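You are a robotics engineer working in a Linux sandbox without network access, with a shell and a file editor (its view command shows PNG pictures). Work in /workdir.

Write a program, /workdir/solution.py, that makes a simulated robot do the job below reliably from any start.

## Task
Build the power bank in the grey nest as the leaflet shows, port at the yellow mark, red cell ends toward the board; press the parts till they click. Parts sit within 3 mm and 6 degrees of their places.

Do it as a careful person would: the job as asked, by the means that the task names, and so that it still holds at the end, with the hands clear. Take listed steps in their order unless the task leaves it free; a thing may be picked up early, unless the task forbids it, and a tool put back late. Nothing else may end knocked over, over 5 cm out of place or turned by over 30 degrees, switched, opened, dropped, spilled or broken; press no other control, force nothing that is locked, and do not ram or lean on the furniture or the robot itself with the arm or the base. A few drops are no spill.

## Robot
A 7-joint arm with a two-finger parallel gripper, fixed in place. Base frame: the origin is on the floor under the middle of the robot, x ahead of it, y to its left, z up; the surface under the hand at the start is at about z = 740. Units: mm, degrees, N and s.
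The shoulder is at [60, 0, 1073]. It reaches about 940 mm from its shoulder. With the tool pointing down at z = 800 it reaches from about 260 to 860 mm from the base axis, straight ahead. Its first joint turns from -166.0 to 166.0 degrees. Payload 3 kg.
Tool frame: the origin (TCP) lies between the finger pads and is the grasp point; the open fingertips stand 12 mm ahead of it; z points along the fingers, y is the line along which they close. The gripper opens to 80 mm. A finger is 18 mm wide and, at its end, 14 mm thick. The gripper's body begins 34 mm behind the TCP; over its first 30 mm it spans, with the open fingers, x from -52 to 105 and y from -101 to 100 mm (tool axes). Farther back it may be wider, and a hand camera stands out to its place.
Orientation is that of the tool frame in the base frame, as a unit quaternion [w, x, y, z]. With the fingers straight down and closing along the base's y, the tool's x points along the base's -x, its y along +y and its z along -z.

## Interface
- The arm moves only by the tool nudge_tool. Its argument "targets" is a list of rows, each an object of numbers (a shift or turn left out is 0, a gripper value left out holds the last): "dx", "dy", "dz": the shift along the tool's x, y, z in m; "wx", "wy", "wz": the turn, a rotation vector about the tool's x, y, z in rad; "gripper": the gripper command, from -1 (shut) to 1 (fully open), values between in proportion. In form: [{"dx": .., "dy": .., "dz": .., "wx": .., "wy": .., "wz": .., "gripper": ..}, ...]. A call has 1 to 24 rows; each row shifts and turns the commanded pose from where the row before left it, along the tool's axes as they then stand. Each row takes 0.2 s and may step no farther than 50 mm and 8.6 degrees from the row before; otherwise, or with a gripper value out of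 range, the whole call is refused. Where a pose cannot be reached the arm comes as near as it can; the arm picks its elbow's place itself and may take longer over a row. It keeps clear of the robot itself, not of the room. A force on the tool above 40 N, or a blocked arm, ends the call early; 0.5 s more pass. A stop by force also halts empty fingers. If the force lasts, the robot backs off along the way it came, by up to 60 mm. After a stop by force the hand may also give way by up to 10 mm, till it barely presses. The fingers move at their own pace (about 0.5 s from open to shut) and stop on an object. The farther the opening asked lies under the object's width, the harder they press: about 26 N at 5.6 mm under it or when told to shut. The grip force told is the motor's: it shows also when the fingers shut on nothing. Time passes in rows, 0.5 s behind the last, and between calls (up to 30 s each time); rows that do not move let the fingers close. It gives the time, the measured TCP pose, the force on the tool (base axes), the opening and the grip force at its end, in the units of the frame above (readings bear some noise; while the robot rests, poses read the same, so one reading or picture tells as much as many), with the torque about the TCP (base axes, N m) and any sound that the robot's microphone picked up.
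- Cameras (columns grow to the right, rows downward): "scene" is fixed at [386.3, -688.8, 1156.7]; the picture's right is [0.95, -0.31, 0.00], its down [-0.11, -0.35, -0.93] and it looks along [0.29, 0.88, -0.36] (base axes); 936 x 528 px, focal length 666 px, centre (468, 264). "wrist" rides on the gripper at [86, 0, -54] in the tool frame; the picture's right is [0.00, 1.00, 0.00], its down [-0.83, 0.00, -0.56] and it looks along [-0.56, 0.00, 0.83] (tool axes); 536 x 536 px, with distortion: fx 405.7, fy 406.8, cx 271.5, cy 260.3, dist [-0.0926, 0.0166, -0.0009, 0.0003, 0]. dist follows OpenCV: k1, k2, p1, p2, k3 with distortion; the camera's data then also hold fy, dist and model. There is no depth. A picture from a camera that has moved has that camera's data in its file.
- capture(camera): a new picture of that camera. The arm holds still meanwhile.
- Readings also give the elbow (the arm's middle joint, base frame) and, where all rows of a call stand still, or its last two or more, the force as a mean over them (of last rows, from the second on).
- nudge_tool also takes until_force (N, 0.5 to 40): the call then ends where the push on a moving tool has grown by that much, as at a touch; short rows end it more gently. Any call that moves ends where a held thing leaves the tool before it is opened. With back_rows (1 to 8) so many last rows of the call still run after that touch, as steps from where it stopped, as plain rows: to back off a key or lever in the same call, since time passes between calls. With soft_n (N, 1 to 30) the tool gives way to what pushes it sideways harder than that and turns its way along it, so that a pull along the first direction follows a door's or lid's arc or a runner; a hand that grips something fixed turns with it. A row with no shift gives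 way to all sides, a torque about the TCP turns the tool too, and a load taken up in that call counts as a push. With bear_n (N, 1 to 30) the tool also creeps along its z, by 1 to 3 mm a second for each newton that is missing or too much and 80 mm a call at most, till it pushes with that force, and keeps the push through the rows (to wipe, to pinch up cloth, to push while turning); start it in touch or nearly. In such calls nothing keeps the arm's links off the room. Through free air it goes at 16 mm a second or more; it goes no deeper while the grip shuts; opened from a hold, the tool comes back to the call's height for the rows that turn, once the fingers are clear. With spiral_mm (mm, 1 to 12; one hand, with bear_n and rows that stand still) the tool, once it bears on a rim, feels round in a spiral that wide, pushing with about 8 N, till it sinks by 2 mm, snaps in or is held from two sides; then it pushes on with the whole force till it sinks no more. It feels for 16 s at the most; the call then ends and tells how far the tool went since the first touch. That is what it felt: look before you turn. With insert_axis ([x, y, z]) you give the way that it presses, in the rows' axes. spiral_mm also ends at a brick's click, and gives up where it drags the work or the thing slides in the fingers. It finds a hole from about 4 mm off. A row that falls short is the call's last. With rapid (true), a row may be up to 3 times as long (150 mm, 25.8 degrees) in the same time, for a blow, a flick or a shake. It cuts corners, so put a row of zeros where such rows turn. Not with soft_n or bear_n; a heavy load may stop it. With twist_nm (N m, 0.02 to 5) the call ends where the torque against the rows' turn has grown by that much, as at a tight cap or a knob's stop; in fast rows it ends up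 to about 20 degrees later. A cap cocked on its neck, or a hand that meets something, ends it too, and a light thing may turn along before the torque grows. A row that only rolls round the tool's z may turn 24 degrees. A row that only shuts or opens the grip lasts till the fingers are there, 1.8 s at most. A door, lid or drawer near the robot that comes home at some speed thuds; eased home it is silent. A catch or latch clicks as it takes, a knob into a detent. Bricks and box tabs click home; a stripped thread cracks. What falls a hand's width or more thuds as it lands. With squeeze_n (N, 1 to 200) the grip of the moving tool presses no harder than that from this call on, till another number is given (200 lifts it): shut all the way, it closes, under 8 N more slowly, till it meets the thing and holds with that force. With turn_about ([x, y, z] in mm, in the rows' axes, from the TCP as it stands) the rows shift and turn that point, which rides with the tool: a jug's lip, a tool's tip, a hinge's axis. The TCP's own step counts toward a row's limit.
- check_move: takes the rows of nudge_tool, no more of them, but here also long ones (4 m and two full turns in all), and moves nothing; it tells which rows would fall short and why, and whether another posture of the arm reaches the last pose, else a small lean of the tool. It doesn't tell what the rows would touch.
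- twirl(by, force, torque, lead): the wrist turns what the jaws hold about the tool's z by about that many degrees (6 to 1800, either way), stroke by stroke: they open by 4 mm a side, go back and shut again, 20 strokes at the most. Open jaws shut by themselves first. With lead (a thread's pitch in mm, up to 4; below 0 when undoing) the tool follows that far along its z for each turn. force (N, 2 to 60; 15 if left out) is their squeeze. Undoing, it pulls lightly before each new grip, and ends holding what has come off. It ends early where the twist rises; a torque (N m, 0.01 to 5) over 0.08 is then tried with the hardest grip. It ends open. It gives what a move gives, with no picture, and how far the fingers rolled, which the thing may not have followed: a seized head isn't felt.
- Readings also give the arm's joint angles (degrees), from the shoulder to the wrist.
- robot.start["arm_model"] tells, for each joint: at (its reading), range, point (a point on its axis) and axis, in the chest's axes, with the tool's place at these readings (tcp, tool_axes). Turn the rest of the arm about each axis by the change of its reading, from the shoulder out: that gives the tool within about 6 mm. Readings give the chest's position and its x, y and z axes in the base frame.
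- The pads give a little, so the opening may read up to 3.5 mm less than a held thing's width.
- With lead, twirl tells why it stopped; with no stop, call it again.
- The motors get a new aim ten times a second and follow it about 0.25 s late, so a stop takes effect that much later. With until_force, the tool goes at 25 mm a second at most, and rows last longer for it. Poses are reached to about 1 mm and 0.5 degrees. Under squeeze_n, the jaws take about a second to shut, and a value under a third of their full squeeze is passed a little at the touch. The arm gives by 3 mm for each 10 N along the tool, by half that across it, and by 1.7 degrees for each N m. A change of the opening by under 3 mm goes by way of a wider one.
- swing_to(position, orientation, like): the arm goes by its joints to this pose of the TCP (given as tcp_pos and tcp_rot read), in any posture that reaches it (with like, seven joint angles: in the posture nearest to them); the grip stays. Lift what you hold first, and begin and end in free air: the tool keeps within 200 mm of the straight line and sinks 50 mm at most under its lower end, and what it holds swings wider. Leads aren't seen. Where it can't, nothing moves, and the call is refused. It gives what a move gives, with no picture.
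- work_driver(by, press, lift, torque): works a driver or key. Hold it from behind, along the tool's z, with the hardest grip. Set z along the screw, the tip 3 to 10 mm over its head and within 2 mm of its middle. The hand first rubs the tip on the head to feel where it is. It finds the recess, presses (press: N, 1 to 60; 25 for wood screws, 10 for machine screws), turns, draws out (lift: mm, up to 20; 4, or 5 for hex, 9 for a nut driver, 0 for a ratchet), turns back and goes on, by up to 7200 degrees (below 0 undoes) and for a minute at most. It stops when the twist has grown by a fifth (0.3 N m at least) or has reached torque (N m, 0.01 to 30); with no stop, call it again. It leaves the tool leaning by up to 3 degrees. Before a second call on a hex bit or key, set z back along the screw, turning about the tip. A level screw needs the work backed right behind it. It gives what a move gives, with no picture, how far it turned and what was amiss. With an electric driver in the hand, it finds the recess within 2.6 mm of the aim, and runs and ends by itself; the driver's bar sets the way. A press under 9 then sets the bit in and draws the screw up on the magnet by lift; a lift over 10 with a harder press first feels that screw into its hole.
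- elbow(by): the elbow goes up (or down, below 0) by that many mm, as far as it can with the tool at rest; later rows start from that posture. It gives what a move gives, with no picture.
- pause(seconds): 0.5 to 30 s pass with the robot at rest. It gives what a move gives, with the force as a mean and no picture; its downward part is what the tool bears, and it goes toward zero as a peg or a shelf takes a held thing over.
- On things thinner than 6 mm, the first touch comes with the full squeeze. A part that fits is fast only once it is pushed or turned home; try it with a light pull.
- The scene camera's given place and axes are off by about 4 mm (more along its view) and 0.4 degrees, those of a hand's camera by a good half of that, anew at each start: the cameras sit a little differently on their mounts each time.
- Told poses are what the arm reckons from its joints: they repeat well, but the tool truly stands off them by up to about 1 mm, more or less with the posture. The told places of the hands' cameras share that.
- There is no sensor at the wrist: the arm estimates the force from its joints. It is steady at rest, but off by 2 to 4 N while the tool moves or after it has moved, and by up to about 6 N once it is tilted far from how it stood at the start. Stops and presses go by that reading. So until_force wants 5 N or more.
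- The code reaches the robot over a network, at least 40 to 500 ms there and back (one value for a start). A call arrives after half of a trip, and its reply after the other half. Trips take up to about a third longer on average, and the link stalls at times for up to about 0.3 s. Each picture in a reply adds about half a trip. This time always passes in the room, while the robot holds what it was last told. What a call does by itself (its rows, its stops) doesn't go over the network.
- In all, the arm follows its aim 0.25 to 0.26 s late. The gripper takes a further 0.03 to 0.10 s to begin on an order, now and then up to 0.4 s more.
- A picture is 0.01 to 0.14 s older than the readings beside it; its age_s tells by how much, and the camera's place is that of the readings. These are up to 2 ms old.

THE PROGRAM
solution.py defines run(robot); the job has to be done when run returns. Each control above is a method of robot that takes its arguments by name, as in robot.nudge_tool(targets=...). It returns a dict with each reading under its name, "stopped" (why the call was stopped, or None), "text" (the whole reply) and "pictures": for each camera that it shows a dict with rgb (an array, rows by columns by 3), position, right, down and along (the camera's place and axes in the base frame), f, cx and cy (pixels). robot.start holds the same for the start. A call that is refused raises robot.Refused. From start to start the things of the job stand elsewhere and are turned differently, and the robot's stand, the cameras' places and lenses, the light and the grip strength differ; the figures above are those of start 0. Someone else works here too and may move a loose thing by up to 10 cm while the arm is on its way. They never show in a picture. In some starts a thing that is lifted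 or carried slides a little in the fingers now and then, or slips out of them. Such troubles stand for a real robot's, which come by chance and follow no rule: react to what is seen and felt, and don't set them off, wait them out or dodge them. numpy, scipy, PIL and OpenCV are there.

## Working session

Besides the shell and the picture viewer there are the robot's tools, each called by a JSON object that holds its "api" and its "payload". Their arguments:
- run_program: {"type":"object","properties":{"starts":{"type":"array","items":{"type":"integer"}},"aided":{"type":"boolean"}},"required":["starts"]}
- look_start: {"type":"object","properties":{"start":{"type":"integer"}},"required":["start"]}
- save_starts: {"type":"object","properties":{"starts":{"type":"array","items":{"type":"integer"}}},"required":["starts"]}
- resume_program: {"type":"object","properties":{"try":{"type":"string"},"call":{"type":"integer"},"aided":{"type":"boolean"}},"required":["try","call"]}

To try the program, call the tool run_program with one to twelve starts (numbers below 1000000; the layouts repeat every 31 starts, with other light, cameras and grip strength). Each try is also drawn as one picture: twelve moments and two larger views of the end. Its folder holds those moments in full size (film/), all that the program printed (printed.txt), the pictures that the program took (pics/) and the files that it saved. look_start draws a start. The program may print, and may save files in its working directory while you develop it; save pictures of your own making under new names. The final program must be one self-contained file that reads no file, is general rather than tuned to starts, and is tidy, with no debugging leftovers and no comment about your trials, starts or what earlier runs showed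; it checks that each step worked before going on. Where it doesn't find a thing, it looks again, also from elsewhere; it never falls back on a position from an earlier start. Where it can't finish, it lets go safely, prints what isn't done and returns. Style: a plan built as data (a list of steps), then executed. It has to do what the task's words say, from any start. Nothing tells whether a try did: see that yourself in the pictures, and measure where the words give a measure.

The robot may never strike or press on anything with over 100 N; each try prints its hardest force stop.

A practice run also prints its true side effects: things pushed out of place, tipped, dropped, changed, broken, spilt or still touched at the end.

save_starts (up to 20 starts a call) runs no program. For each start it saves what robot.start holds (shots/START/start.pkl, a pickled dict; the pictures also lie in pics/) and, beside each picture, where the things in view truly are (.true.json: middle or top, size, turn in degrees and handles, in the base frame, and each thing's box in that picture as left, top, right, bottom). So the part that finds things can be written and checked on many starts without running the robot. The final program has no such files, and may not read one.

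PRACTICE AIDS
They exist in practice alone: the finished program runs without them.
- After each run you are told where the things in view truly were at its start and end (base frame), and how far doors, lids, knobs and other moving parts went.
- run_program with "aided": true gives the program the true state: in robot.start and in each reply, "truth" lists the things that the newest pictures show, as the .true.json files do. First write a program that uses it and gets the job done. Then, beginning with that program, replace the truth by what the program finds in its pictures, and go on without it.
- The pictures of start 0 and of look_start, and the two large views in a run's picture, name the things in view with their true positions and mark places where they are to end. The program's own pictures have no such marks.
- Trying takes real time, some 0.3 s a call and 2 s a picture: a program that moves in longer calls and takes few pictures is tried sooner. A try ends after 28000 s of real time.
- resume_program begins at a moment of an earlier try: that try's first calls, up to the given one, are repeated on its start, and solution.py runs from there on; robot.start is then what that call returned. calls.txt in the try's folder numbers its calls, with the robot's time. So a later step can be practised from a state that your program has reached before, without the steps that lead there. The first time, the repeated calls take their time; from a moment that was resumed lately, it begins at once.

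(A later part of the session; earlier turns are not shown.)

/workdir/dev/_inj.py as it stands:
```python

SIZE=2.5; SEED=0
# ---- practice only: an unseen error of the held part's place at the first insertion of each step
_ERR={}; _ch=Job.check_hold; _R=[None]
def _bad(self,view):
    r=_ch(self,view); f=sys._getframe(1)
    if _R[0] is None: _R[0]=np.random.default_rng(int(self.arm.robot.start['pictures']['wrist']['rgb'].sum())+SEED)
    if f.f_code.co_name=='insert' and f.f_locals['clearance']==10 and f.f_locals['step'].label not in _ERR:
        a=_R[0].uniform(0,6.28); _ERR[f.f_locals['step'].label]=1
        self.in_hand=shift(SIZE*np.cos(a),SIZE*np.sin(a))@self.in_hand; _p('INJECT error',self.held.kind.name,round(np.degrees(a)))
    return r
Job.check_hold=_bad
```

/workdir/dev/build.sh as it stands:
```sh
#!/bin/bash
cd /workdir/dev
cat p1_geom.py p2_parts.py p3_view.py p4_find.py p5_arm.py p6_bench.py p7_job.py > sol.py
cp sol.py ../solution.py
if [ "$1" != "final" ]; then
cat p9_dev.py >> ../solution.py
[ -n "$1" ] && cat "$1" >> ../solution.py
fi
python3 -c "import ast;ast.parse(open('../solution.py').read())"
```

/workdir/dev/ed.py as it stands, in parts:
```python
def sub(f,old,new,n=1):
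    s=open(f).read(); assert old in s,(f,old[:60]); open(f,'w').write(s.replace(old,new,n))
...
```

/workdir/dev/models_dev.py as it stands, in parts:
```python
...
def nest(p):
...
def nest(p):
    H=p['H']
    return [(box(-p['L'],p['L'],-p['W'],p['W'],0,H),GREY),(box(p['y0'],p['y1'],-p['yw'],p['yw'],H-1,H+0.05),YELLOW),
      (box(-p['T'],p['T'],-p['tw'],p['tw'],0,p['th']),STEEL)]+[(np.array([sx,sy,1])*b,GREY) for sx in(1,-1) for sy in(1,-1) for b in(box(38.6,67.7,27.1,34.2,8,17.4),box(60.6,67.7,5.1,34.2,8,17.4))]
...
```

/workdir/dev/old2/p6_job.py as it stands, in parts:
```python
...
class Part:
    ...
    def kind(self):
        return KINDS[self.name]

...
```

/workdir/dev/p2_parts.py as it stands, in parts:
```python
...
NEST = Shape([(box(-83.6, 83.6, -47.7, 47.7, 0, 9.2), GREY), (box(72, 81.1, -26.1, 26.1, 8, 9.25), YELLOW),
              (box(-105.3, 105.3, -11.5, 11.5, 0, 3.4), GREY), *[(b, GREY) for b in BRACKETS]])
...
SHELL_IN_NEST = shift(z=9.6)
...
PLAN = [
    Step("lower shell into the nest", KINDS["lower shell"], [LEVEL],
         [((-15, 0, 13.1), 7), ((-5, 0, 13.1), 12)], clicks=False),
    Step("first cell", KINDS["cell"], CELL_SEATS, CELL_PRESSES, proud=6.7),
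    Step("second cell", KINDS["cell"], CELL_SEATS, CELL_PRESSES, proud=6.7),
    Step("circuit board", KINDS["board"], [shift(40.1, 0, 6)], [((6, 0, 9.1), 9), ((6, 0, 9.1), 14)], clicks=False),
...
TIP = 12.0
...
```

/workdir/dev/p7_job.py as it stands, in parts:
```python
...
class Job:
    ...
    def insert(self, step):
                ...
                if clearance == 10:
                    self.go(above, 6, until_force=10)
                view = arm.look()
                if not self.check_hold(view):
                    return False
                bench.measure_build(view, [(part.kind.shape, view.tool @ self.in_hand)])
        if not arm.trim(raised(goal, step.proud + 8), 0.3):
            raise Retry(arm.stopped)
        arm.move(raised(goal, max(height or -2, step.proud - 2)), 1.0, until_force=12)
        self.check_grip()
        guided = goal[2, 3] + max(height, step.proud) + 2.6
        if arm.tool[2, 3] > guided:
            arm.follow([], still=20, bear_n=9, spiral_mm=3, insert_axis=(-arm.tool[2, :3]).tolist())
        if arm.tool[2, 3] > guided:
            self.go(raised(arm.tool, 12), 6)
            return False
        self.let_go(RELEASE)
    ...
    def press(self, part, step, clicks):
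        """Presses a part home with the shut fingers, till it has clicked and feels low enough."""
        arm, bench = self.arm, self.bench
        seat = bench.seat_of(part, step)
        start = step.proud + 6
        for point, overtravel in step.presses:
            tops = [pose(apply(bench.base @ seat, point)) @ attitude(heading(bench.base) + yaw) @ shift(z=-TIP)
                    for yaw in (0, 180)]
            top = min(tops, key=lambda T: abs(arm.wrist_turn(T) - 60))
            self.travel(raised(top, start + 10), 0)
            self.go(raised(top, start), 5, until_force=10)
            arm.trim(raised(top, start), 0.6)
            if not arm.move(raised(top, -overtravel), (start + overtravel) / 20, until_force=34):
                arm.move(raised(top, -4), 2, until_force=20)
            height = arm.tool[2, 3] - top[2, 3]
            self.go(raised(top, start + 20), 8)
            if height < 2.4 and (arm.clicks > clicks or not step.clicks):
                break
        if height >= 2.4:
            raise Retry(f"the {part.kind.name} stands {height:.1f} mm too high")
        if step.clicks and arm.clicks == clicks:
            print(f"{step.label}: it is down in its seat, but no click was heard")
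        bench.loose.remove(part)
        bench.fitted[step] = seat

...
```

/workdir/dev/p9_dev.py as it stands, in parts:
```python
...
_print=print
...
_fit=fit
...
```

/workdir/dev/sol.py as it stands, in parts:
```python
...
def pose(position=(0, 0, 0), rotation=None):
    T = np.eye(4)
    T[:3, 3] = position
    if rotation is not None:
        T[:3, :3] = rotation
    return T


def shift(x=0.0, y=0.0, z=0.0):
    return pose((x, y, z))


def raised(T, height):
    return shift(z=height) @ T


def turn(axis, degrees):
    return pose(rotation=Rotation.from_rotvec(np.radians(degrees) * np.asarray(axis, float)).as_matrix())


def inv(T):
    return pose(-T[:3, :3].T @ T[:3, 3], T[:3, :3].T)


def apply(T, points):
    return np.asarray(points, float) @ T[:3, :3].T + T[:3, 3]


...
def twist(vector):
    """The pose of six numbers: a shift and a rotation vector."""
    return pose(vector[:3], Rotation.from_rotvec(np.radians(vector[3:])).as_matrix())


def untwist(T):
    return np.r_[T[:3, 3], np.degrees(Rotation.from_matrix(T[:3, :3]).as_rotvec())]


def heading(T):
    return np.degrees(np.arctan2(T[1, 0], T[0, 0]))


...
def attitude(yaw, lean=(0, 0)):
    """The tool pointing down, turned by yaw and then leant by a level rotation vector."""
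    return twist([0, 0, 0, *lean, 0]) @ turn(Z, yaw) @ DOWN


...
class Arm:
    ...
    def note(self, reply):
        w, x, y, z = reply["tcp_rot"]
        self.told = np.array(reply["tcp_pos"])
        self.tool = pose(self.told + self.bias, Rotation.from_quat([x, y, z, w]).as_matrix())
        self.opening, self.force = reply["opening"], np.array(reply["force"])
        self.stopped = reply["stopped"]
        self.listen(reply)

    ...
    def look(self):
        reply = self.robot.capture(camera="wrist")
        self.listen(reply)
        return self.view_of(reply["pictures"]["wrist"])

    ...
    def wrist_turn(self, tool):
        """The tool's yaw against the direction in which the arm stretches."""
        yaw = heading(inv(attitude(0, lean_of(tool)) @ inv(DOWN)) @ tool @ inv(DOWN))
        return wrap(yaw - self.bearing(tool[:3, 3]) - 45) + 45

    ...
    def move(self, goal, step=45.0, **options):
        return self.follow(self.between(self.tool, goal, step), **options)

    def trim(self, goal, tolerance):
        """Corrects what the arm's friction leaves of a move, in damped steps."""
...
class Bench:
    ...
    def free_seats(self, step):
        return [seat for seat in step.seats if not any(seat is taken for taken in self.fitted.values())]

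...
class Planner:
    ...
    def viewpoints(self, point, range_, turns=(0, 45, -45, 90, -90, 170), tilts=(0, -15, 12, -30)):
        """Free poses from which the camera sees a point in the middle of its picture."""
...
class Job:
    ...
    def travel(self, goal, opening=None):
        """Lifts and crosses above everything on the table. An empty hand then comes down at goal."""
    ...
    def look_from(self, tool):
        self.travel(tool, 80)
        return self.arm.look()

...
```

View /workdir/start0/pics/000_scene.png

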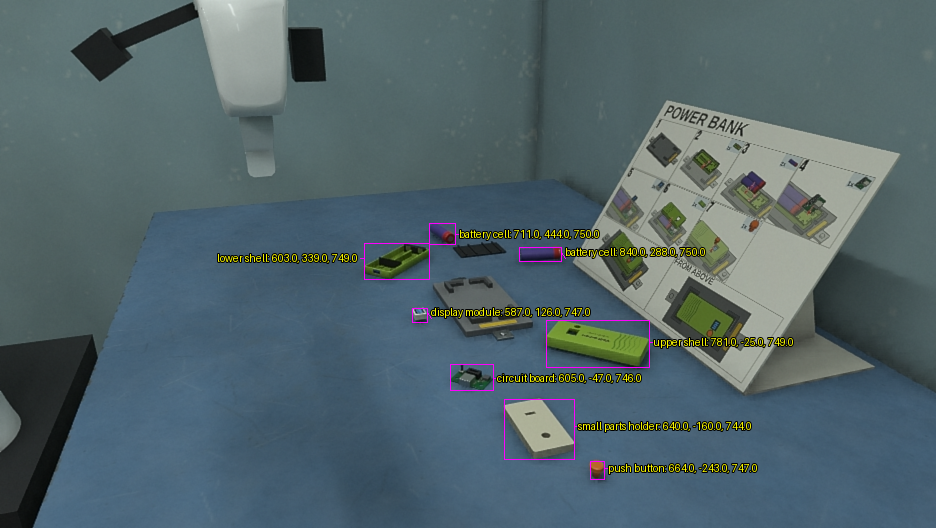

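```bash
cd /workdir; cat dev/exp_base.py | head -60; cat dev/exp2.py | head -40; tail -32 runs/032_start51/calls.txt | cut -c1-160
```

```text
def resumed(robot,nest,cam,n):
    job=Job.__new__(Job); arm=job.arm=Arm.__new__(Arm)
    arm.robot=robot; arm.shoulder=np.array([60,0,1073.]); arm.camera_error=twist(np.array(cam,float)); arm.bias=np.zeros(3); arm.clicks=0
    arm.note(robot.pause(seconds=0.5)); arm.look()
    job.nest=shift(*nest[:3])@turn(Z,nest[3]); job.base=job.nest@SHELL_IN_NEST; job.leaflet=None
    job.loose=[]; job.clutter=[]; job.held=job.in_hand=None
    job.fitted=[Part(s.kind,job.base@s.seat) for s in PLAN[:n]]
    return job
def truth(job,tag=''):
    r=job.arm.robot.capture(camera='wrist'); job.arm.view_of(r['pictures']['wrist'])
    print('TRUTH',tag,[(t['name'][:7],t.get('centre'),t.get('foot_top_z'),t.get('tilt')) for t in r.get('truth',[]) if 'leaf' not in t['name'] and 'rest' not in t['name'] and 'holder' not in t['name']],flush=True)
def poke(job,pt,force=38,depth=16,yaw=180):
    arm=job.arm
    top=pose(apply(job.base,pt))@attitude(heading(job.base)+yaw)@shift(z=-TIP)
    job.travel(raised(top,12),0); arm.move(raised(top,4),8); arm.trim(raised(top,4),0.6)
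    arm.move(raised(top,-depth),1.0,until_force=force,still=2)
    print('POKE',pt,'tipz',round(apply(inv(job.base)@arm.tool,(0,0,TIP))[2],2),arm.force,arm.reply.get('heard'),flush=True)
    if arm.reply.get('heard'): print(arm.reply['text'])
    arm.move(raised(top,14),8)
def curve(job,pt,yaw=180,step=0.7,n=22,start=5):
    arm=job.arm
    top=pose(apply(job.base,pt))@attitude(heading(job.base)+yaw)@shift(z=-TIP)
    job.travel(raised(top,start+6),0); arm.look(); arm.move(raised(top,start),8); arm.trim(raised(top,start),0.6)
    for i in range(n):
        arm.note(arm.robot.nudge_tool(targets=[{'dz':step/1000},{'dz':0},{'dz':0}]))
        print('CURVE',i,np.round(apply(inv(job.base)@arm.tool,(0,0,TIP)),2),arm.reply['mean force'],arm.reply.get('heard'),flush=True)
        if arm.force[2]>30: break
    arm.move(raised(top,25),8)
def pushtest(job,pt,step,depth=11,comp=0,yaw=180,**o):
    arm=job.arm
    top=pose(apply(job.base,pt))@attitude(heading(job.base)+yaw)@shift(z=-TIP)
    job.travel(raised(top,11),0); arm.look(); arm.move(raised(top,4),8); arm.trim(raised(top,4),0.6)
    if 'bear_n' in o: arm.follow([],still=15,**o)
    else: arm.move(shift(-comp)@raised(top,-depth),step,**o)
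    print('PUSH',np.round(apply(inv(job.base)@arm.tool,(0,0,TIP)),2),arm.force,arm.reply.get('heard'),flush=True)
    arm.move(raised(arm.tool,30),8)

def run(robot):
    arm=Arm(robot)
    def rows(poses):
        out=[]
        for a,b in zip([arm.tool]+poses,poses):
            v=untwist(inv(a)@b); out.append(dict(zip(("dx","dy","dz","wx","wy","wz"),map(float,np.r_[v[:3]/1000,np.radians(v[3:])]))))
        return out
    import itertools
    n=0
    for r,yaw,lean in itertools.product((420,560,700),(0,90,180),((0,-55),(0,55),(55,0),(-55,0),(0,35))):
        T=shift(60+r,0,775)@attitude(yaw,lean)
        P=arm.between(arm.tool,T); k=max(1,len(P)//6); P=P[::-1][::k][::-1]
        rep=robot.check_move(targets=rows(P))
        if n<2: _p(rep)
        n+=1
        _p(r,yaw,lean,arm.reaches(T),round(arm.stretch(T)),rep['text'][:200].replace('\n',' '))
231 522.9 s nudge_tool
232 523.3 s capture
233 528.2 s nudge_tool
234 528.6 s capture
235 531.7 s nudge_tool
236 532.1 s capture
237 534.5 s nudge_tool
238 535.0 s capture
239 537.1 s nudge_tool
240 537.5 s capture
241 539.9 s nudge_tool
242 541.4 s nudge_tool
243 544.4 s nudge_tool
244 544.8 s capture
245 547.5 s nudge_tool
246 547.9 s capture
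247 550.3 s nudge_tool
248 551.7 s nudge_tool
249 553.2 s nudge_tool
250 556.3 s nudge_tool
251 558.2 s nudge_tool
252 560.5 s nudge_tool
253 560.9 s capture
254 563.4 s nudge_tool
255 565.5 s nudge_tool
256 567.0 s nudge_tool
257 572.6 s nudge_tool
258 574.9 s nudge_tool
259 578.8 s nudge_tool
260 579.1 s capture
261 581.9 s nudge_tool
262 584.2 s nudge_tool
```

```bash
cd /workdir; for d in runs/030_* runs/031_* runs/032_*; do echo $d; grep -B22 "DONE upper shell" $d/log.txt | grep -E "fit insert|press n2[01]|!!| insert n|let_go n0" | cut -c1-170;  grep -A60 "DONE upper shell" $d/log.txt | grep -E "measure_build whole" | tail -1 | cut -c1-120; done 2>&1 | tail -120
```

```text
  t516.6 let_go n0 at [682.2, 139.8, 782.9] err [] F [-1.0, 0.6, -0.8] op 57.1 
    fit insert upper shell pic 89 q 0.97 d [0.09, -0.12, -1.0, -0.32, 0.01, 0.1] -> [680.32, 139.89, 761.01] yaw -90.08 tilt 0.1
  !! snap None
  t532.6 press n21 at [680.7, 140.5, 790.4] err [0.5, 0.5, 12.0, -0.0, -0.2, 0.0] F [-11.6, -3.3, 27.4] op 0.0 {'until_force': 34}
    fit measure_build whole pic 97 q 0.84 d [0.37, -0.26, -0.24, -0.01, 0.06, 0.02] -> [679.98, 140.95, 750.69] yaw -90.
runs/030_start46
  t492.8 insert n6 at [678.6, 141.1, 787.5] err [-0.3, 0.2, -0.6, 0.1, -0.1, -0.0] F [-0.4, -0.2, 1.4] op 52.2 {'until_force': 10}
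  !! None stopped in row 11: the force on the tool changed by as much as was asked; the commanded pose now lies on the row's line, as far along as the tool got
  t498.9 insert n10 at [679.0, 137.9, 781.8] err [1.5, -0.6, 5.4, 0.7, -0.0, -0.2] F [0.2, -0.6, 1.4] op 52.2 {'until_force': 12}
  !! None stopped in row 20: it sank and bears again, or is held from two sides; the commanded pose is now the measured one
  t507.0 insert n0 at [678.9, 141.4, 777.9] err [] F [0.4, -1.9, 1.1] op 52.2 {'bear_n': 9, 'spiral_mm': 3, 'insert_axis': [0.008478393979621093, -0.0028327904484219384, 
  t508.9 let_go n0 at [678.8, 141.7, 777.8] err [] F [-0.4, -1.1, 0.9] op 57.3 
    fit insert upper shell pic 71 q 0.89 d [0.09, 0.58, -0.5, 0.16, 0.02, 0.43] -> [678.9, 140.94, 759.37] yaw -89.71 tilt 0.2
  !! snap None
  t523.2 press n20 at [680.3, 140.3, 789.7] err [1.4, 0.0, 13.4, -0.0, -0.2, -0.0] F [-7.4, -2.6, 26.7] op 0.0 {'until_force': 34}
    fit measure_build whole pic 79 q 0.89 d [-0.72, 0.36, -0.26, 0.03, 0.05, 0.02] -> [678.49, 140.45, 748.57] yaw -89.9
runs/031_start48
  t444.7 insert n6 at [679.0, 141.2, 790.6] err [-0.5, 0.1, 0.4, 0.4, -0.2, 0.1] F [0.7, -0.4, 0.4] op 52.5 {'until_force': 10}
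  t456.5 insert n11 at [680.2, 140.8, 779.2] err [0.4, -0.3, 1.3, -0.1, -0.0, 0.1] F [-0.5, 0.4, 5.0] op 52.5 {'until_force': 12}
  t458.7 let_go n0 at [680.0, 140.7, 779.3] err [] F [-1.1, 0.2, 0.6] op 57.4 
    fit insert upper shell pic 68 q 0.92 d [0.11, -0.4, -0.57, -0.28, -0.01, 0.07] -> [679.78, 140.37, 760.8] yaw -89.93 tilt 0.2
  !! snap None
  t475.7 press n21 at [681.3, 141.2, 790.8] err [1.6, 0.4, 13.0, 0.0, -0.3, 0.1] F [-7.9, -2.6, 27.9] op 0.0 {'until_force': 34}
    fit measure_build whole pic 77 q 0.85 d [-0.48, -0.9, -0.33, -0.1, 0.02, 0.03] -> [679.58, 140.84, 750.12] yaw -89.9
runs/031_start49
  t427.4 insert n6 at [730.8, 89.9, 791.0] err [-0.2, 0.2, 0.4, 0.0, 0.0, -0.2] F [0.2, 1.2, 0.0] op 52.1 {'until_force': 10}
  t434.4 insert n10 at [731.5, 89.7, 780.1] err [-0.0, 0.1, 1.4, -0.0, -0.0, 0.0] F [0.8, 1.5, 1.7] op 52.1 {'until_force': 12}
  t436.1 let_go n0 at [731.5, 89.7, 779.2] err [] F [0.8, 0.7, 0.3] op 57.1 
    fit insert upper shell pic 68 q 0.89 d [0.31, 0.79, -0.69, 0.05, -0.02, 0.23] -> [731.78, 90.54, 761.57] yaw -89.89 tilt 0.1
  !! snap None
  t447.0 press n20 at [732.2, 89.7, 791.2] err [0.8, -0.0, 12.5, 0.0, 0.0, 0.0] F [-12.0, -0.2, 24.2] op 0.0 {'until_force': 34}
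    fit measure_build whole pic 77 q 0.96 d [0.02, -0.78, -0.33, 0.01, 0.0, -0.11] -> [731.93, 90.22, 750.95] yaw -89.98
runs/031_start50
  t496.3 insert n6 at [730.6, 239.6, 789.8] err [0.3, -0.1, -0.1, -0.2, 0.0, 0.1] F [0.4, -1.0, -0.4] op 52.1 {'until_force': 10}
  t503.9 insert n10 at [730.3, 238.7, 779.5] err [0.1, -0.2, 1.4, -0.1, 0.0, -0.0] F [0.6, -0.1, 1.0] op 52.1 {'until_force': 12}
  t505.8 let_go n0 at [730.0, 238.6, 778.1] err [] F [0.1, -0.8, -1.1] op 57.0 
    fit insert upper shell pic 77 q 0.83 d [-0.07, 1.1, -0.73, 0.05, -0.06, 0.68] -> [729.85, 240.46, 760.92] yaw -89.64 tilt 0.1
  !! snap None
  t518.1 press n21 at [730.8, 240.1, 791.1] err [0.9, 0.8, 13.1, -0.1, -0.2, -0.2] F [-8.8, -3.6, 25.9] op 0.0 {'until_force': 34}
    fit measure_build whole pic 86 q 0.76 d [0.17, -0.18, 0.77, -0.05, -0.02, 0.2] -> [730.77, 240.31, 751.32] yaw -89.8
runs/031_start51
runs/031_start52
  t594.1 insert n6 at [729.9, 90.3, 790.0] err [0.1, 0.0, 0.6, 0.1, -0.0, -0.0] F [0.2, -1.7, 0.3] op 52.1 {'until_force': 10}
  t606.3 insert n11 at [730.2, 88.9, 779.0] err [0.2, -0.1, 1.8, -0.1, -0.2, -0.2] F [-0.8, -0.8, 4.0] op 52.0 {'until_force': 12}
  !! snap None
  t608.1 let_go n0 at [730.0, 89.0, 777.2] err [] F [-0.7, 0.5, 1.3] op 57.0 
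    fit insert upper shell pic 95 q 0.95 d [0.17, 0.2, -0.23, -0.35, -0.05, -0.13] -> [730.37, 89.37, 760.38] yaw -90.41 tilt 0.2
  t625.5 press n20 at [730.0, 88.9, 790.9] err [-0.2, -0.3, 13.9, 0.1, -0.4, -0.4] F [-13.2, -2.9, 29.0] op 0.0 {'until_force': 34}
runs/031_start53
  t420.6 insert n7 at [679.9, 253.6, 789.8] err [0.2, 0.3, 0.1, 0.2, 0.1, 0.3] F [-0.3, 2.5, -2.6] op 52.5 {'until_force': 10}
  t427.3 insert n11 at [680.8, 253.5, 779.6] err [0.7, -0.1, 2.1, -0.0, -0.2, 0.2] F [-3.1, 0.9, 5.5] op 52.5 {'until_force': 12}
  t429.7 let_go n0 at [680.6, 253.5, 780.0] err [] F [-0.5, 1.4, -0.4] op 57.5 
    fit insert upper shell pic 78 q 0.83 d [0.72, 0.68, -0.23, -0.01, -0.08, 0.19] -> [680.11, 241.19, 760.92] yaw -89.95 tilt 0.1
  !! snap None
  t440.5 press n21 at [679.8, 240.7, 790.3] err [0.5, 0.2, 12.7, 0.2, -0.0, 0.3] F [-13.2, -1.9, 24.3] op 0.0 {'until_force': 34}
    fit measure_build whole pic 90 q 0.77 d [0.37, -0.41, -0.51, 0.07, 0.02, -0.03] -> [680.27, 240.95, 749.63] yaw -90.
runs/032_start51
  t488.6 insert n6 at [678.9, 40.0, 790.9] err [0.3, -0.1, 0.2, -0.5, 0.2, -0.2] F [0.0, -1.3, 0.5] op 52.1 {'until_force': 10}
  t495.4 insert n11 at [678.2, 39.9, 779.9] err [0.0, -0.3, 1.1, 0.2, -0.2, 0.2] F [1.2, -0.1, 2.8] op 52.1 {'until_force': 12}
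  t497.1 let_go n0 at [678.3, 39.9, 779.0] err [] F [0.4, -1.5, -0.4] op 57.0 
    fit insert upper shell pic 68 q 0.91 d [0.35, 0.15, -0.76, 0.03, 0.21, 0.2] -> [678.39, 40.22, 761.42] yaw -89.69 tilt 0.2
  !! snap None
  t509.5 press n21 at [679.4, 40.3, 791.8] err [1.4, 0.2, 13.2, 0.2, -0.4, -0.1] F [-10.4, 0.4, 29.4] op 0.0 {'until_force': 34}
    fit measure_build whole pic 77 q 0.84 d [-0.27, -1.37, 1.0, 0.09, -0.2, -0.02] -> [678.76, 39.21, 751.99] yaw -89.98
runs/032_start54
  t409.5 insert n6 at [728.9, 190.4, 791.6] err [-0.4, 0.1, 0.6, -0.1, -0.2, -0.1] F [-0.5, -1.4, 1.3] op 52.2 {'until_force': 10}
  t415.3 insert n10 at [729.9, 190.5, 780.3] err [0.5, 0.0, 1.1, -0.1, -0.1, -0.1] F [0.3, -1.8, 4.5] op 52.2 {'until_force': 12}
  t417.4 let_go n0 at [729.8, 190.4, 780.4] err [] F [0.2, -1.1, 0.8] op 56.3 
    fit insert upper shell pic 68 q 0.93 d [0.16, -0.47, -1.01, -0.23, 0.09, -0.08] -> [729.57, 189.83, 761.29] yaw -90.10 tilt 0.2
  !! snap None
  t435.2 press n20 at [729.8, 190.5, 791.1] err [0.3, 0.1, 12.4, 0.1, -0.2, 0.2] F [-12.6, -5.3, 26.3] op 0.0 {'until_force': 34}
    fit measure_build whole pic 77 q 0.88 d [0.12, -0.4, 0.59, -0.11, -0.09, -0.29] -> [729.79, 190.53, 751.63] yaw -90.
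runs/032_start55
  t423.7 insert n6 at [728.7, 140.3, 790.7] err [0.2, 0.1, 0.2, -0.0, 0.1, 0.0] F [0.2, 2.7, 0.0] op 52.0 {'until_force': 10}
  t433.5 insert n11 at [729.0, 139.5, 780.0] err [0.0, 0.0, 1.5, -0.0, 0.0, 0.0] F [0.5, 0.7, 0.0] op 52.0 {'until_force': 12}
  !! snap None
  t435.0 let_go n0 at [728.9, 139.5, 778.1] err [] F [0.2, 0.8, -0.2] op 57.0 
    fit insert upper shell pic 68 q 0.90 d [0.16, 0.4, -0.81, -0.43, 0.11, 0.06] -> [729.28, 139.69, 760.95] yaw -90.41 tilt 0.4
  t451.4 press n21 at [729.7, 139.7, 791.1] err [0.6, 0.3, 12.9, -0.1, -0.4, 0.1] F [-8.1, -0.8, 23.7] op 0.0 {'until_force': 34}
    fit measure_build whole pic 77 q 0.77 d [-0.19, -0.05, 0.92, 0.07, 0.03, -0.34] -> [728.8, 140.03, 751.3] yaw -90.40
runs/032_start56
  t513.0 insert n6 at [679.8, 40.1, 791.2] err [-0.6, -0.3, 0.2, 0.1, 0.0, -0.0] F [0.2, -0.5, 0.1] op 51.9 {'until_force': 10}
  t523.2 insert n11 at [680.7, 40.4, 780.3] err [0.2, -0.1, 1.6, -0.3, -0.2, -0.2] F [1.1, 0.9, 2.5] op 51.9 {'until_force': 12}
  t525.5 let_go n0 at [680.7, 40.5, 780.6] err [] F [0.5, -0.7, -1.3] op 56.2 
    fit insert upper shell pic 86 q 0.88 d [0.21, 0.27, -0.19, -0.07, -0.08, -0.14] -> [680.75, 41.11, 761.18] yaw -89.81 tilt 0.1
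  !! snap None
  t536.2 press n21 at [681.8, 41.0, 790.7] err [1.2, 0.2, 12.9, -0.2, -0.3, 0.1] F [-8.6, 0.5, 30.1] op 0.0 {'until_force': 34}
    fit measure_build whole pic 95 q 0.94 d [-0.32, -0.64, -0.13, 0.29, -0.24, -0.39] -> [681.06, 41.23, 750.48] yaw -90
runs/032_start57
  t426.3 insert n6 at [680.3, 90.2, 790.3] err [-0.3, -0.1, -0.6, 0.1, -0.2, 0.1] F [-0.3, -0.7, -0.3] op 52.1 {'until_force': 10}
  t435.2 insert n11 at [680.9, 90.2, 780.5] err [-0.0, 0.2, 1.4, -0.1, -0.0, -0.3] F [-2.0, -1.2, 3.5] op 52.1 {'until_force': 12}
  !! snap None
  t436.8 let_go n0 at [680.7, 90.2, 778.9] err [] F [-0.8, 1.2, 0.5] op 57.0 
    fit insert upper shell pic 76 q 0.82 d [0.34, 0.41, -0.41, -0.05, 0.16, -0.17] -> [681.37, 90.47, 761.57] yaw -90.29 tilt 0.1
  t448.4 press n20 at [681.9, 90.2, 791.8] err [0.8, 0.1, 13.4, 0.2, -0.3, 0.0] F [-8.2, -0.8, 25.3] op 0.0 {'until_force': 34}
    fit measure_build whole pic 85 q 0.88 d [0.38, -1.05, 0.77, 0.0, -0.02, -0.38] -> [681.15, 90.05, 751.65] yaw -90.30
runs/032_start58
  t468.0 insert n6 at [729.5, 142.2, 790.2] err [0.3, 0.5, 0.9, -0.3, -0.0, -0.0] F [0.5, 0.8, 1.8] op 52.2 {'until_force': 10}
  t476.5 insert n10 at [729.6, 141.4, 778.6] err [0.4, 0.1, 1.3, -0.3, 0.2, 0.0] F [1.0, 2.3, 5.3] op 52.2 {'until_force': 12}
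  t478.0 let_go n0 at [729.2, 141.7, 777.1] err [] F [1.8, 1.1, 1.1] op 57.3 
    fit insert upper shell pic 77 q 0.92 d [0.27, -0.08, -0.84, -0.63, 0.09, 0.39] -> [729.66, 141.33, 759.84] yaw -89.63 tilt 0.5
  !! snap None
  t495.9 press n21 at [730.5, 141.9, 789.5] err [1.0, 0.5, 12.5, 0.3, -0.0, 0.2] F [-10.0, 0.3, 27.8] op 0.0 {'until_force': 34}
    fit measure_build whole pic 86 q 0.83 d [-0.03, 0.21, -0.25, -0.05, 0.02, 0.13] -> [729.22, 142.16, 749.94] yaw -89.
runs/032_start60
  t453.9 insert n7 at [728.4, 174.6, 790.1] err [0.3, 0.5, -0.5, 0.1, 0.0, -0.2] F [-0.8, 0.6, -0.1] op 52.3 {'until_force': 10}
  t460.8 insert n10 at [729.0, 174.0, 780.1] err [0.4, 0.1, 1.7, -0.1, -0.0, 0.2] F [-1.2, 0.1, 4.3] op 52.3 {'until_force': 12}
  t462.9 let_go n0 at [729.0, 174.0, 780.2] err [] F [-1.4, 0.2, -1.2] op 57.2 
    fit insert upper shell pic 79 q 0.92 d [-0.04, 0.14, -0.45, -0.32, 0.01, -0.08] -> [728.87, 189.15, 760.86] yaw -90.30 tilt 0.3
  !! snap None
  t479.0 press n20 at [730.1, 188.8, 790.2] err [1.2, -0.3, 12.5, 0.2, -0.4, 0.1] F [-7.9, -2.1, 23.6] op 0.0 {'until_force': 34}
    fit measure_build whole pic 88 q 0.82 d [-0.29, -0.56, -0.3, 0.06, 0.04, -0.06] -> [728.66, 189.76, 749.87] yaw -90.
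runs/032_start61
  t427.4 insert n6 at [680.7, 187.6, 789.3] err [0.9, 0.2, -0.2, -0.2, 0.3, 0.2] F [-0.3, 0.3, 1.2] op 52.1 {'until_force': 10}
  t436.3 insert n11 at [680.8, 187.2, 779.6] err [0.4, -0.0, 1.7, -0.1, 0.1, 0.1] F [-1.2, 0.3, 2.7] op 52.1 {'until_force': 12}
  !! snap None
  t438.0 let_go n0 at [680.5, 187.2, 778.2] err [] F [-1.0, -0.2, 0.0] op 57.1 
    fit insert upper shell pic 68 q 0.90 d [0.23, 0.32, -0.53, -0.05, 0.0, -0.02] -> [680.7, 187.88, 760.56] yaw -90.01 tilt 0.0
  t449.7 press n20 at [682.1, 187.5, 791.3] err [1.7, 0.0, 13.8, -0.1, -0.1, -0.0] F [-11.6, -2.6, 28.0] op 0.0 {'until_force': 34}
    fit measure_build whole pic 77 q 0.79 d [-0.42, -0.67, 0.7, 0.07, 0.08, -0.05] -> [680.76, 187.7, 750.97] yaw -90.16
```

```bash
cd /workdir; grep -E "^CAL|^SURVEY" -A0 runs/032_start51/log.txt; grep -n "DONE" runs/032_start51/log.txt; grep -E "^CAL" runs/032_start54/log.txt runs/032_start57/log.txt runs/030_start44/log.txt; sed -n '205,231p' runs/032_start51/calls.txt; cat dev/inj.sh
```

```text
CAL [679.33, 40.63, 741.61] yaw -90.02 tilt 0.1 [ 0.74  3.32  3.85  0.02 -0.32 -0.07] 0.79
--
SURVEY 
98:DONE lower shell into the nest clicks 0 cpu 21
149:DONE first cell clicks 1 cpu 26
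203:DONE second cell clicks 2 cpu 30
264:DONE circuit board clicks 2 cpu 42
324:DONE display module clicks 3 cpu 51
379:DONE upper shell clicks 4 cpu 67
433:DONE push button clicks 5 cpu 72
runs/032_start54/log.txt:CAL [729.61, 190.57, 741.26] yaw -89.96 tilt 0.1 [ 0.74 -0.14 -0.3  -0.02 -0.14  0.07] 0.73
runs/032_start57/log.txt:CAL [680.78, 90.75, 741.66] yaw -89.93 tilt 0.1 [ 0.11  1.   -2.24  0.39 -0.07  0.08] 0.79
runs/030_start44/log.txt:CAL [679.22, -59.94, 741.36] yaw -90.05 tilt 0.2 [ 1.26  0.41 -4.7  -0.08  0.12 -0.01] 0.78
205 468.2 s capture
206 471.3 s nudge_tool
207 471.7 s capture
208 474.2 s nudge_tool
209 474.6 s capture
210 476.8 s nudge_tool
211 477.2 s capture
212 479.6 s nudge_tool
213 481.2 s nudge_tool
214 484.6 s nudge_tool
215 484.9 s capture
216 488.6 s nudge_tool
217 489.0 s capture
218 491.7 s nudge_tool
219 495.4 s nudge_tool
220 497.1 s nudge_tool
221 499.4 s nudge_tool
222 499.7 s capture
223 501.9 s nudge_tool
224 503.8 s nudge_tool
225 509.5 s nudge_tool
226 511.8 s nudge_tool
227 515.6 s nudge_tool
228 516.1 s capture
229 519.3 s nudge_tool
230 519.6 s capture
231 522.9 s nudge_tool
#!/bin/bash
# inj.sh hookfile 'python settings'
cd /workdir/dev; (echo; echo "$2"; cat $1) > _inj.py; ./build.sh _inj.py
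```

```bash
cd /workdir/dev; cat > exp3.py <<'E'

def resumed(robot,nest,cam,n):
    job=Job.__new__(Job); arm=job.arm=Arm.__new__(Arm)
    arm.robot=robot; arm.shoulder=np.array([60,0,1073.]); arm.camera_error=twist(np.array(cam,float)); arm.bias=np.zeros(3); arm.clicks=0
    arm.note(robot.pause(seconds=0.5)); arm.look()
    b=job.bench=Bench(); job.planner=Planner(arm,b)
    b.home=b.nest=shift(*nest[:3])@turn(Z,nest[3]); b.base=b.nest@SHELL_IN_NEST
    job.held=job.grip=job.in_hand=None; job.trail=[]
    for s in PLAN[:n]: b.fitted[s]=b.free_seats(s)[0]
    return job
def heights(job,tag):
    b=job.bench
    tool=next(job.planner.viewpoints(b.home[:3,3]+25*Z,150,(0,),(15,12,0)))
    v=job.look_from(tool)
    scene={s.kind.name:(s.kind.shape,b.base@seat) for s,seat in b.fitted.items()}
    N,q=_fit([v],NEST,b.home,(1.5,1.5,0.3,0.2,0.2,0.5),list(scene.values()),reaches=(5,3,2))
    out=[]
    for name in ('lower shell','upper shell','button'):
        if name not in scene: continue
        sh,T=scene[name]; T=N@inv(b.nest)@T
        R,q=_fit([v],sh,T,(0.3,0.3,3,1,1,0.5),[(NEST,N)]+[(a,N@inv(b.nest)@c) for k,(a,c) in scene.items() if k!=name],reaches=(8,5,3,2))
        out.append((name[:5],np.round(untwist(inv(T)@R),1).tolist(),round(q,2)))
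    _print(tag,[(t['name'][:5],t['centre'][2],t['foot_top_z']) for t in job.arm.truth if any(k in t['name'] for k in('shell','button','displ'))],out[1:])
def poke(job,pt,depth=16,force=38,step=1.0,hold=3):
    arm=job.arm
    top=min([pose(apply(job.bench.base,pt))@attitude(heading(job.bench.base)+yaw)@shift(z=-TIP) for yaw in (0,180)],key=lambda T:abs(arm.wrist_turn(T)-60))
    job.travel(raised(top,17),0); arm.move(raised(top,7),5); arm.trim(raised(top,7),0.6)
    arm.move(raised(top,-depth),step,until_force=force,still=hold)
    _print('POKE',pt,'h',round(arm.tool[2,3]-top[2,3],2),arm.force,arm.reply.get('heard'),bool(arm.stopped))
    arm.move(raised(top,27),8)
def run(robot):
    try: EXP(robot)
    except Exception: traceback.print_exc(file=sys.stdout)
E
cat > exp3a.py <<'E'
def EXP(robot):
    job=resumed(robot,(679.33,40.63,741.61,-90.02),[0.74,3.32,3.85,0.02,-0.32,-0.07],7)
    B=(31.7,-16.55,33.1)
    heights(job,'start')
    poke(job,B,11); heights(job,'button again')
    poke(job,B,16); heights(job,'button hard')
    poke(job,(-35,0,28.3),14); heights(job,'lid rear')
    poke(job,(50,5,28.3),14); heights(job,'lid front')
    poke(job,(0,0,28.3),17); heights(job,'lid mid')
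    poke(job,B,16); heights(job,'button hard')
E
cat exp3.py exp3a.py > _e.py; ./build.sh _e.py
```

```text
(no output)
```

{"api": "resume_program", "payload": {"try": "032_start51", "call": 258, "aided": true}}

```text
start 51: the program ran to its end; ended at 703 s after 43 calls; force stops 0; side effects: none; picture: runs/033_start51/film.png
truly, at the start (base frame, mm): lower shell middle [530.0, 73.0, 749.0], turned 4.0 degrees; circuit board middle [577.0, -21.0, 746.0], turned 68.0 degrees; battery cell middle [685.0, 406.0, 750.0], turned 17.0 degrees; battery cell middle [878.0, 258.0, 751.0], turned 100.0 degrees; display module middle [588.0, -82.0, 747.0], turned -128.0 degrees; upper shell middle [667.0, -124.0, 749.0], turned -104.0 degrees; push button middle [812.0, 38.0, 747.0], turned -98.0 degrees; small parts holder middle [640.0, -260.0, 744.0], turned -90.0 degrees
truly, at the end (base frame, mm): lower shell middle [681.0, 40.0, 759.0], turned -90.0 degrees; display module middle [680.0, 7.0, 766.0], turned -90.0 degrees; upper shell middle [681.0, 39.0, 769.0], turned -90.0 degrees; push button middle [665.0, 8.0, 777.0], turned -46.0 degrees; cell rest middle [741.0, 220.0, 743.0], turned -79.0 degrees; power bank leaflet middle [965.0, -39.0, 873.0], turned -85.0 degrees; small parts holder middle [640.0, -260.0, 744.0], turned -90.0 degrees
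start [('lower', 759.0, [750.0, 768.0]), ('displ', 766.0, [759.0, 773.0]), ('upper', 770.0, [761.0, 779.0]), ('push ', 779.0, [772.0, 786.0])] [('upper', [1.0, -0.5, 0.8, -0.2, 0.1, 0.3], np.float64(0.96)), ('butto', [1.0, 0.3, 2.2, 0.9, 0.1, -0.1], np.float64(0.93))]
POKE (31.7, -16.55, 33.1) h -0.32 [-7.2 -1.4 23.1] None False
button again [('lower', 759.0, [750.0, 768.0]), ('displ', 766.0, [759.0, 773.0]), ('upper', 769.0, [760.0, 778.0]), ('push ', 777.0, [770.0, 784.0])] [('upper', [1.0, -0.2, -0.7, -0.1, 0.1, -0.0], np.float64(0.96)), ('butto', [1.0, 0.3, 0.7, 0.6, -0.1, -0.0], np.float64(0.93))]
POKE (31.7, -16.55, 33.1) h 0.46 [-2.  -1.3  5.1] None True
button hard [('lower', 759.0, [750.0, 768.0]), ('displ', 766.0, [759.0, 773.0]), ('upper', 769.0, [760.0, 778.0]), ('push ', 777.0, [770.0, 784.0])] [('upper', [1.0, 0.8, -0.7, -0.1, 0.1, 0.1], np.float64(0.96)), ('butto', [0.6, 0.5, 1.5, 0.0, 0.5, 0.0], np.float64(0.92))]
POKE (-35, 0, 28.3) h -1.91 [-12.3  -3.2  27.9] None False
lid rear [('lower', 759.0, [750.0, 768.0]), ('displ', 766.0, [759.0, 773.0]), ('upper', 769.0, [760.0, 778.0]), ('push ', 777.0, [770.0, 784.0])] [('upper', [1.0, 0.9, -0.7, -0.0, 0.1, -0.0], np.float64(0.97)), ('butto', [0.6, 0.5, 1.5, -0.0, 0.4, 0.0], np.float64(0.92))]
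POKE (50, 5, 28.3) h -1.45 [-12.9  -0.3  29.8] None False
lid front [('lower', 759.0, [750.0, 768.0]), ('displ', 766.0, [759.0, 773.0]), ('upper', 769.0, [760.0, 778.0]), ('push ', 777.0, [770.0, 784.0])] [('upper', [0.9, 0.7, -0.7, -0.1, 0.1, -0.1], np.float64(0.96)), ('butto', [0.6, 0.5, 1.3, 0.1, -0.3, -0.0], np.float64(0.93))]
POKE (0, 0, 28.3) h -1.02 [-2.3 -1.5  5.8] None True
lid mid [('lower', 759.0, [750.0, 768.0]), ('displ', 766.0, [759.0, 774.0]), ('upper', 769.0, [760.0, 778.0]), ('push ', 777.0, [770.0, 784.0])] [('upper', [0.9, 0.8, -0.7, -0.1, 0.1, -0.0], np.float64(0.95)), ('butto', [0.6, 0.7, 1.3, -0.2, 0.3, -0.0], np.float64(0.94))]
POKE (31.7, -16.55, 33.1) h 0.22 [-3.2 -1.5  5.3] None True
button hard [('lower', 759.0, [750.0, 768.0]), ('displ', 766.0, [759.0, 774.0]), ('upper', 769.0, [760.0, 778.0]), ('push ', 777.0, [770.0, 784.0])] [('upper', [0.9, 0.9, -0.7, -0.0, 0.1, 0.0], np.float64(0.96)), ('butto', [0.6, 0.5, 1.4, -0.2, -0.1, -0.0], np.float64(0.92))]
```

```bash
cd /workdir/dev; cat >> exp3.py <<'E'
def curve(job,pt,n=24,step=0.6,start=4,limit=30):
    arm=job.arm
    top=min([pose(apply(job.bench.base,pt))@attitude(heading(job.bench.base)+yaw)@shift(z=-TIP) for yaw in (0,180)],key=lambda T:abs(arm.wrist_turn(T)-60))
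    job.travel(raised(top,start+10),0); arm.look(); arm.move(raised(top,start),5); arm.trim(raised(top,start),0.6)
    out=[]
    for i in range(n):
        arm.note(arm.robot.nudge_tool(targets=[{'dz':step/1000},{'dz':0},{'dz':0}]))
        out.append(f"{arm.tool[2,3]-top[2,3]:.1f}/{arm.force[2]:.0f}"+('*' if arm.reply.get('heard') else ''))
        if arm.force[2]>limit: break
    _print('CURVE',' '.join(out))
    arm.move(raised(top,25),8)
E
sed -i 's/round(q,2)))/float(round(q,2))))/' exp3.py
cat > exp3a.py <<'E'
def EXP(robot):
    job=resumed(robot,(679.33,40.63,741.61,-90.02),[0.74,3.32,3.85,0.02,-0.32,-0.07],7)
    job.bench.base=shift(-0.5,-1.3,0)@job.bench.base
    B=(31.7,-16.55,33.1)
    heights(job,'start')
    curve(job,B,30); heights(job,'curve')
    curve(job,B,30); heights(job,'curve')
E
cat exp3.py exp3a.py > _e.py; ./build.sh _e.py
```

```text
(no output)
```

{"api": "resume_program", "payload": {"try": "032_start51", "call": 253, "aided": true}}

```text
start 51: the program ran to its end; ended at 686 s after 76 calls; force stops 0; side effects: none; picture: runs/034_start51/film.png
truly, at the start (base frame, mm): lower shell middle [530.0, 73.0, 749.0], turned 4.0 degrees; circuit board middle [577.0, -21.0, 746.0], turned 68.0 degrees; battery cell middle [685.0, 406.0, 750.0], turned 17.0 degrees; battery cell middle [878.0, 258.0, 751.0], turned 100.0 degrees; display module middle [588.0, -82.0, 747.0], turned -128.0 degrees; upper shell middle [667.0, -124.0, 749.0], turned -104.0 degrees; push button middle [812.0, 38.0, 747.0], turned -98.0 degrees; small parts holder middle [640.0, -260.0, 744.0], turned -90.0 degrees
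truly, at the end (base frame, mm): lower shell middle [679.0, 39.0, 759.0], turned -90.0 degrees; display module middle [679.0, 7.0, 767.0], turned -90.0 degrees; upper shell middle [680.0, 39.0, 770.0], turned -90.0 degrees; push button middle [664.0, 7.0, 778.0], turned -45.0 degrees; cell rest middle [741.0, 220.0, 743.0], turned -79.0 degrees; power bank leaflet middle [965.0, -39.0, 873.0], turned -85.0 degrees; small parts holder middle [640.0, -260.0, 744.0], turned -90.0 degrees
start [('lower', 759.0, [750.0, 768.0]), ('displ', 766.0, [759.0, 773.0]), ('upper', 770.0, [761.0, 779.0]), ('push ', 779.0, [772.0, 786.0])] [('upper', [-0.3, 0.0, 0.8, -0.1, 0.2, 0.4], 0.96), ('butto', [-0.3, 0.7, 2.3, 0.8, 0.0, -0.1], 0.94)]
CURVE 3.5/-0 2.5/0 2.0/1* 2.1/4 2.1/4 2.0/5 2.0/5 2.0/5 2.0/8 2.0/9 1.8/12 1.9/12 1.8/14 1.8/13 1.8/16 1.8/16 1.8/19 1.7/20 1.8/20 0.8/20 0.8/20 0.8/22 0.8/23 0.8/23 0.7/25 0.7/26 0.7/28 0.7/27 0.7/29 0.7/32
curve [('lower', 759.0, [750.0, 768.0]), ('displ', 766.0, [759.0, 773.0]), ('upper', 770.0, [760.0, 780.0]), ('push ', 778.0, [771.0, 785.0])] [('upper', [-0.4, 0.1, 0.4, 0.1, 1.0, 0.3], 0.96), ('butto', [-0.2, 0.5, 1.3, 0.2, 0.2, -0.0], 0.94)]
CURVE 2.9/1 2.9/0 1.7/1 1.1/1 1.1/2 1.0/3 0.9/5 0.9/5 0.9/7 0.9/7 0.8/9 0.9/9 0.9/11 0.9/14 0.9/13 0.8/15 0.8/15 0.8/18 0.8/18 0.7/20 0.7/22 0.7/21 0.7/23 0.7/23 0.7/24 0.7/24 0.6/27 0.6/29 0.6/29 0.6/31
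curve [('lower', 759.0, [750.0, 768.0]), ('displ', 767.0, [759.0, 774.0]), ('upper', 770.0, [760.0, 780.0]), ('push ', 778.0, [771.0, 785.0])] [('upper', [-0.4, 0.2, 0.4, 0.1, 1.0, 0.1], 0.96), ('butto', [-0.2, 0.7, 1.2, 0.3, 0.1, -0.0], 0.94)]
```

```bash
cd /workdir/dev; cat > exp3a.py <<'E'
def EXP(robot):
    job=resumed(robot,(679.33,40.63,741.61,-90.02),[0.74,3.32,3.85,0.02,-0.32,-0.07],6)
    job.bench.base=shift(-0.5,-0.5,0)@job.bench.base
    heights(job,'start')
    curve(job,(0,0,28.3),34,limit=33); heights(job,'mid')
    curve(job,(-40,0,28.3),34,limit=33); heights(job,'rear')
    curve(job,(48,0,28.3),34,limit=33); heights(job,'front')
    curve(job,(-40,0,28.3),34,limit=33); heights(job,'rear')
E
cat exp3.py exp3a.py > _e.py; ./build.sh _e.py
```

```text
(no output)
```

{"api": "resume_program", "payload": {"try": "032_start51", "call": 222, "aided": true}}

```text
start 51: the program ran to its end; ended at 768 s after 164 calls; force stops 0; side effects: none; picture: runs/035_start51/film.png
truly, at the start (base frame, mm): lower shell middle [530.0, 73.0, 749.0], turned 4.0 degrees; circuit board middle [577.0, -21.0, 746.0], turned 68.0 degrees; battery cell middle [685.0, 406.0, 750.0], turned 17.0 degrees; battery cell middle [878.0, 258.0, 751.0], turned 100.0 degrees; display module middle [588.0, -82.0, 747.0], turned -128.0 degrees; upper shell middle [667.0, -124.0, 749.0], turned -104.0 degrees; push button middle [812.0, 38.0, 747.0], turned -98.0 degrees; small parts holder middle [640.0, -260.0, 744.0], turned -90.0 degrees
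truly, at the end (base frame, mm): lower shell middle [680.0, 40.0, 759.0], turned -90.0 degrees; display module middle [680.0, 7.0, 767.0], turned -90.0 degrees; upper shell middle [680.0, 39.0, 770.0], turned -90.0 degrees; push button middle [812.0, 38.0, 747.0], turned -98.0 degrees; cell rest middle [741.0, 220.0, 743.0], turned -79.0 degrees; power bank leaflet middle [965.0, -39.0, 873.0], turned -85.0 degrees; small parts holder middle [640.0, -260.0, 744.0], turned -90.0 degrees
start [('lower', 759.0, [750.0, 768.0]), ('displ', 766.0, [759.0, 773.0]), ('upper', 770.0, [761.0, 779.0]), ('push ', 747.0, [740.0, 754.0])] [('upper', [0.5, -0.2, 0.8, -0.3, 0.1, 0.4], 0.98)]
CURVE 3.8/1 2.8/1 1.9/1 1.9/2 1.0/1 1.0/1 0.6/3* 0.5/4 0.5/6 0.5/6 0.5/9 0.5/9 0.5/10 0.3/11 0.3/11 0.3/14 0.3/14 0.3/16 0.2/17 0.1/17 0.1/19 0.1/20 0.1/22 0.1/22 0.1/24 -0.0/26 -0.0/26 -0.0/28 -0.0/29 -0.0/30 -0.0/30 -0.0/32 -0.1/34
mid [('lower', 759.0, [750.0, 768.0]), ('displ', 766.0, [759.0, 773.0]), ('upper', 770.0, [761.0, 779.0]), ('push ', 747.0, [740.0, 754.0])] [('upper', [0.3, 0.2, 0.9, -0.3, 0.1, 0.3], 0.98)]
CURVE 3.1/1 3.1/1 2.2/1 1.0/0 1.1/1 0.6/2 0.6/3 0.6/3 0.6/6 0.5/8 0.5/8 0.7/10 0.7/10 0.7/12 0.7/12 0.6/13 0.6/15 0.6/15 0.6/18 0.6/17 0.6/20 0.5/21 0.5/21 0.5/23 0.5/23 0.5/24 0.5/25 0.5/27 0.4/29 0.4/29 0.4/30 0.4/31 0.4/32 0.4/34
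rear [('lower', 759.0, [750.0, 768.0]), ('displ', 767.0, [760.0, 774.0]), ('upper', 770.0, [761.0, 779.0]), ('push ', 747.0, [740.0, 754.0])] [('upper', [0.1, -0.2, 0.9, -0.3, 0.2, 0.4], 0.98)]
CURVE 3.7/1 2.7/1 1.5/-0 1.5/-0 0.8/1 0.8/0 0.7/3 0.7/6 0.7/6 0.6/8 0.6/8 0.6/10 0.4/10 0.4/11 0.4/13 0.4/12 0.3/15 0.3/14 0.3/16 0.3/16 0.4/18 0.4/21 0.4/21 0.3/23 0.3/22 0.3/24 0.3/27 0.3/27 0.3/29 0.3/30 0.2/31 0.2/31 0.2/33 0.2/35
front [('lower', 759.0, [750.0, 768.0]), ('displ', 767.0, [760.0, 774.0]), ('upper', 770.0, [761.0, 779.0]), ('push ', 747.0, [740.0, 754.0])] [('upper', [0.0, -0.0, 0.9, -0.2, 0.2, 0.2], 0.97)]
CURVE 4.0/0 2.9/0 3.0/1 2.0/-0 0.8/-1 0.8/-0 0.3/2 0.3/3 0.3/3 0.3/5 0.2/6 0.2/6 0.2/9 0.2/9 0.2/11 0.2/11 0.2/13 0.1/15 0.1/15 0.1/16 0.1/16 0.1/18 0.0/20 0.0/19 0.0/22 0.0/22 0.0/24 0.0/27 0.0/27 -0.1/28 -0.1/28 -0.1/31 -0.1/30 -0.1/32
rear [('lower', 759.0, [750.0, 768.0]), ('displ', 767.0, [760.0, 774.0]), ('upper', 770.0, [761.0, 779.0]), ('push ', 747.0, [740.0, 754.0])] [('upper', [0.3, 0.5, 0.9, -0.3, 0.1, 0.4], 0.98)]
```

```bash
cd /workdir/dev; cat > exp3a.py <<'E'
def EXP(robot):
    job=resumed(robot,(679.33,40.63,741.61,-90.02),[0.74,3.32,3.85,0.02,-0.32,-0.07],6)
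    job.bench.base=shift(-0.5,-0.5,0)@job.bench.base
    poke(job,(0,0,28.3),11,force=36,step=5); heights(job,'mid')
E
cat exp3.py exp3a.py > _e.py; ./build.sh _e.py
```

```text
(no output)
```

{"api": "resume_program", "payload": {"try": "032_start51", "call": 222, "aided": true}}

```text
start 51: the program ran to its end; ended at 516 s after 8 calls; force stops 0; side effects: none; picture: runs/036_start51/film.png
truly, at the start (base frame, mm): lower shell middle [530.0, 73.0, 749.0], turned 4.0 degrees; circuit board middle [577.0, -21.0, 746.0], turned 68.0 degrees; battery cell middle [685.0, 406.0, 750.0], turned 17.0 degrees; battery cell middle [878.0, 258.0, 751.0], turned 100.0 degrees; display module middle [588.0, -82.0, 747.0], turned -128.0 degrees; upper shell middle [667.0, -124.0, 749.0], turned -104.0 degrees; push button middle [812.0, 38.0, 747.0], turned -98.0 degrees; small parts holder middle [640.0, -260.0, 744.0], turned -90.0 degrees
truly, at the end (base frame, mm): lower shell middle [680.0, 40.0, 759.0], turned -90.0 degrees; display module middle [680.0, 7.0, 766.0], turned -90.0 degrees; upper shell middle [680.0, 40.0, 769.0], turned -90.0 degrees; push button middle [812.0, 38.0, 747.0], turned -98.0 degrees; cell rest middle [741.0, 220.0, 743.0], turned -79.0 degrees; power bank leaflet middle [965.0, -39.0, 873.0], turned -85.0 degrees; small parts holder middle [640.0, -260.0, 744.0], turned -90.0 degrees
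POKE (0, 0, 28.3) h -1.3 [-5.5 -0.5 21.4] snap False
mid [('lower', 759.0, [750.0, 768.0]), ('displ', 766.0, [759.0, 773.0]), ('upper', 769.0, [760.0, 778.0]), ('push ', 747.0, [740.0, 754.0])] [('upper', [0.1, 0.6, -0.3, -0.3, 0.1, 0.3], 0.97)]
```

```bash
cd /workdir/dev; cat ed.py; python3 - <<'E'
from ed import *
sub('p7_job.py','arm.move(raised(goal, max(height or -2, step.proud - 2)), 1.0, until_force=12)','arm.move(raised(goal, max(height, 0.7 * step.proud) or -2), 1.0, until_force=12)')
sub('p7_job.py','''            if not arm.move(raised(top, -overtravel), (start + overtravel) / 20, until_force=34):
''','''            if not arm.move(raised(top, -overtravel), 5, still=5, until_force=34):
''')
sub('p7_job.py','''        """Presses a part home with the shut fingers, till it has clicked and feels low enough."""''','''        """Presses a part home with the shut fingers in a brisk stroke, till it has clicked and feels low enough."""''')
E
./build.sh
```

```text
def sub(f,old,new,n=1):
    s=open(f).read(); assert old in s,(f,old[:60]); open(f,'w').write(s.replace(old,new,n))
def between(f,a,b,new):
    s=open(f).read(); i=s.index(a); j=s.index(b,i); open(f,'w').write(s[:i]+new+s[j:])
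```

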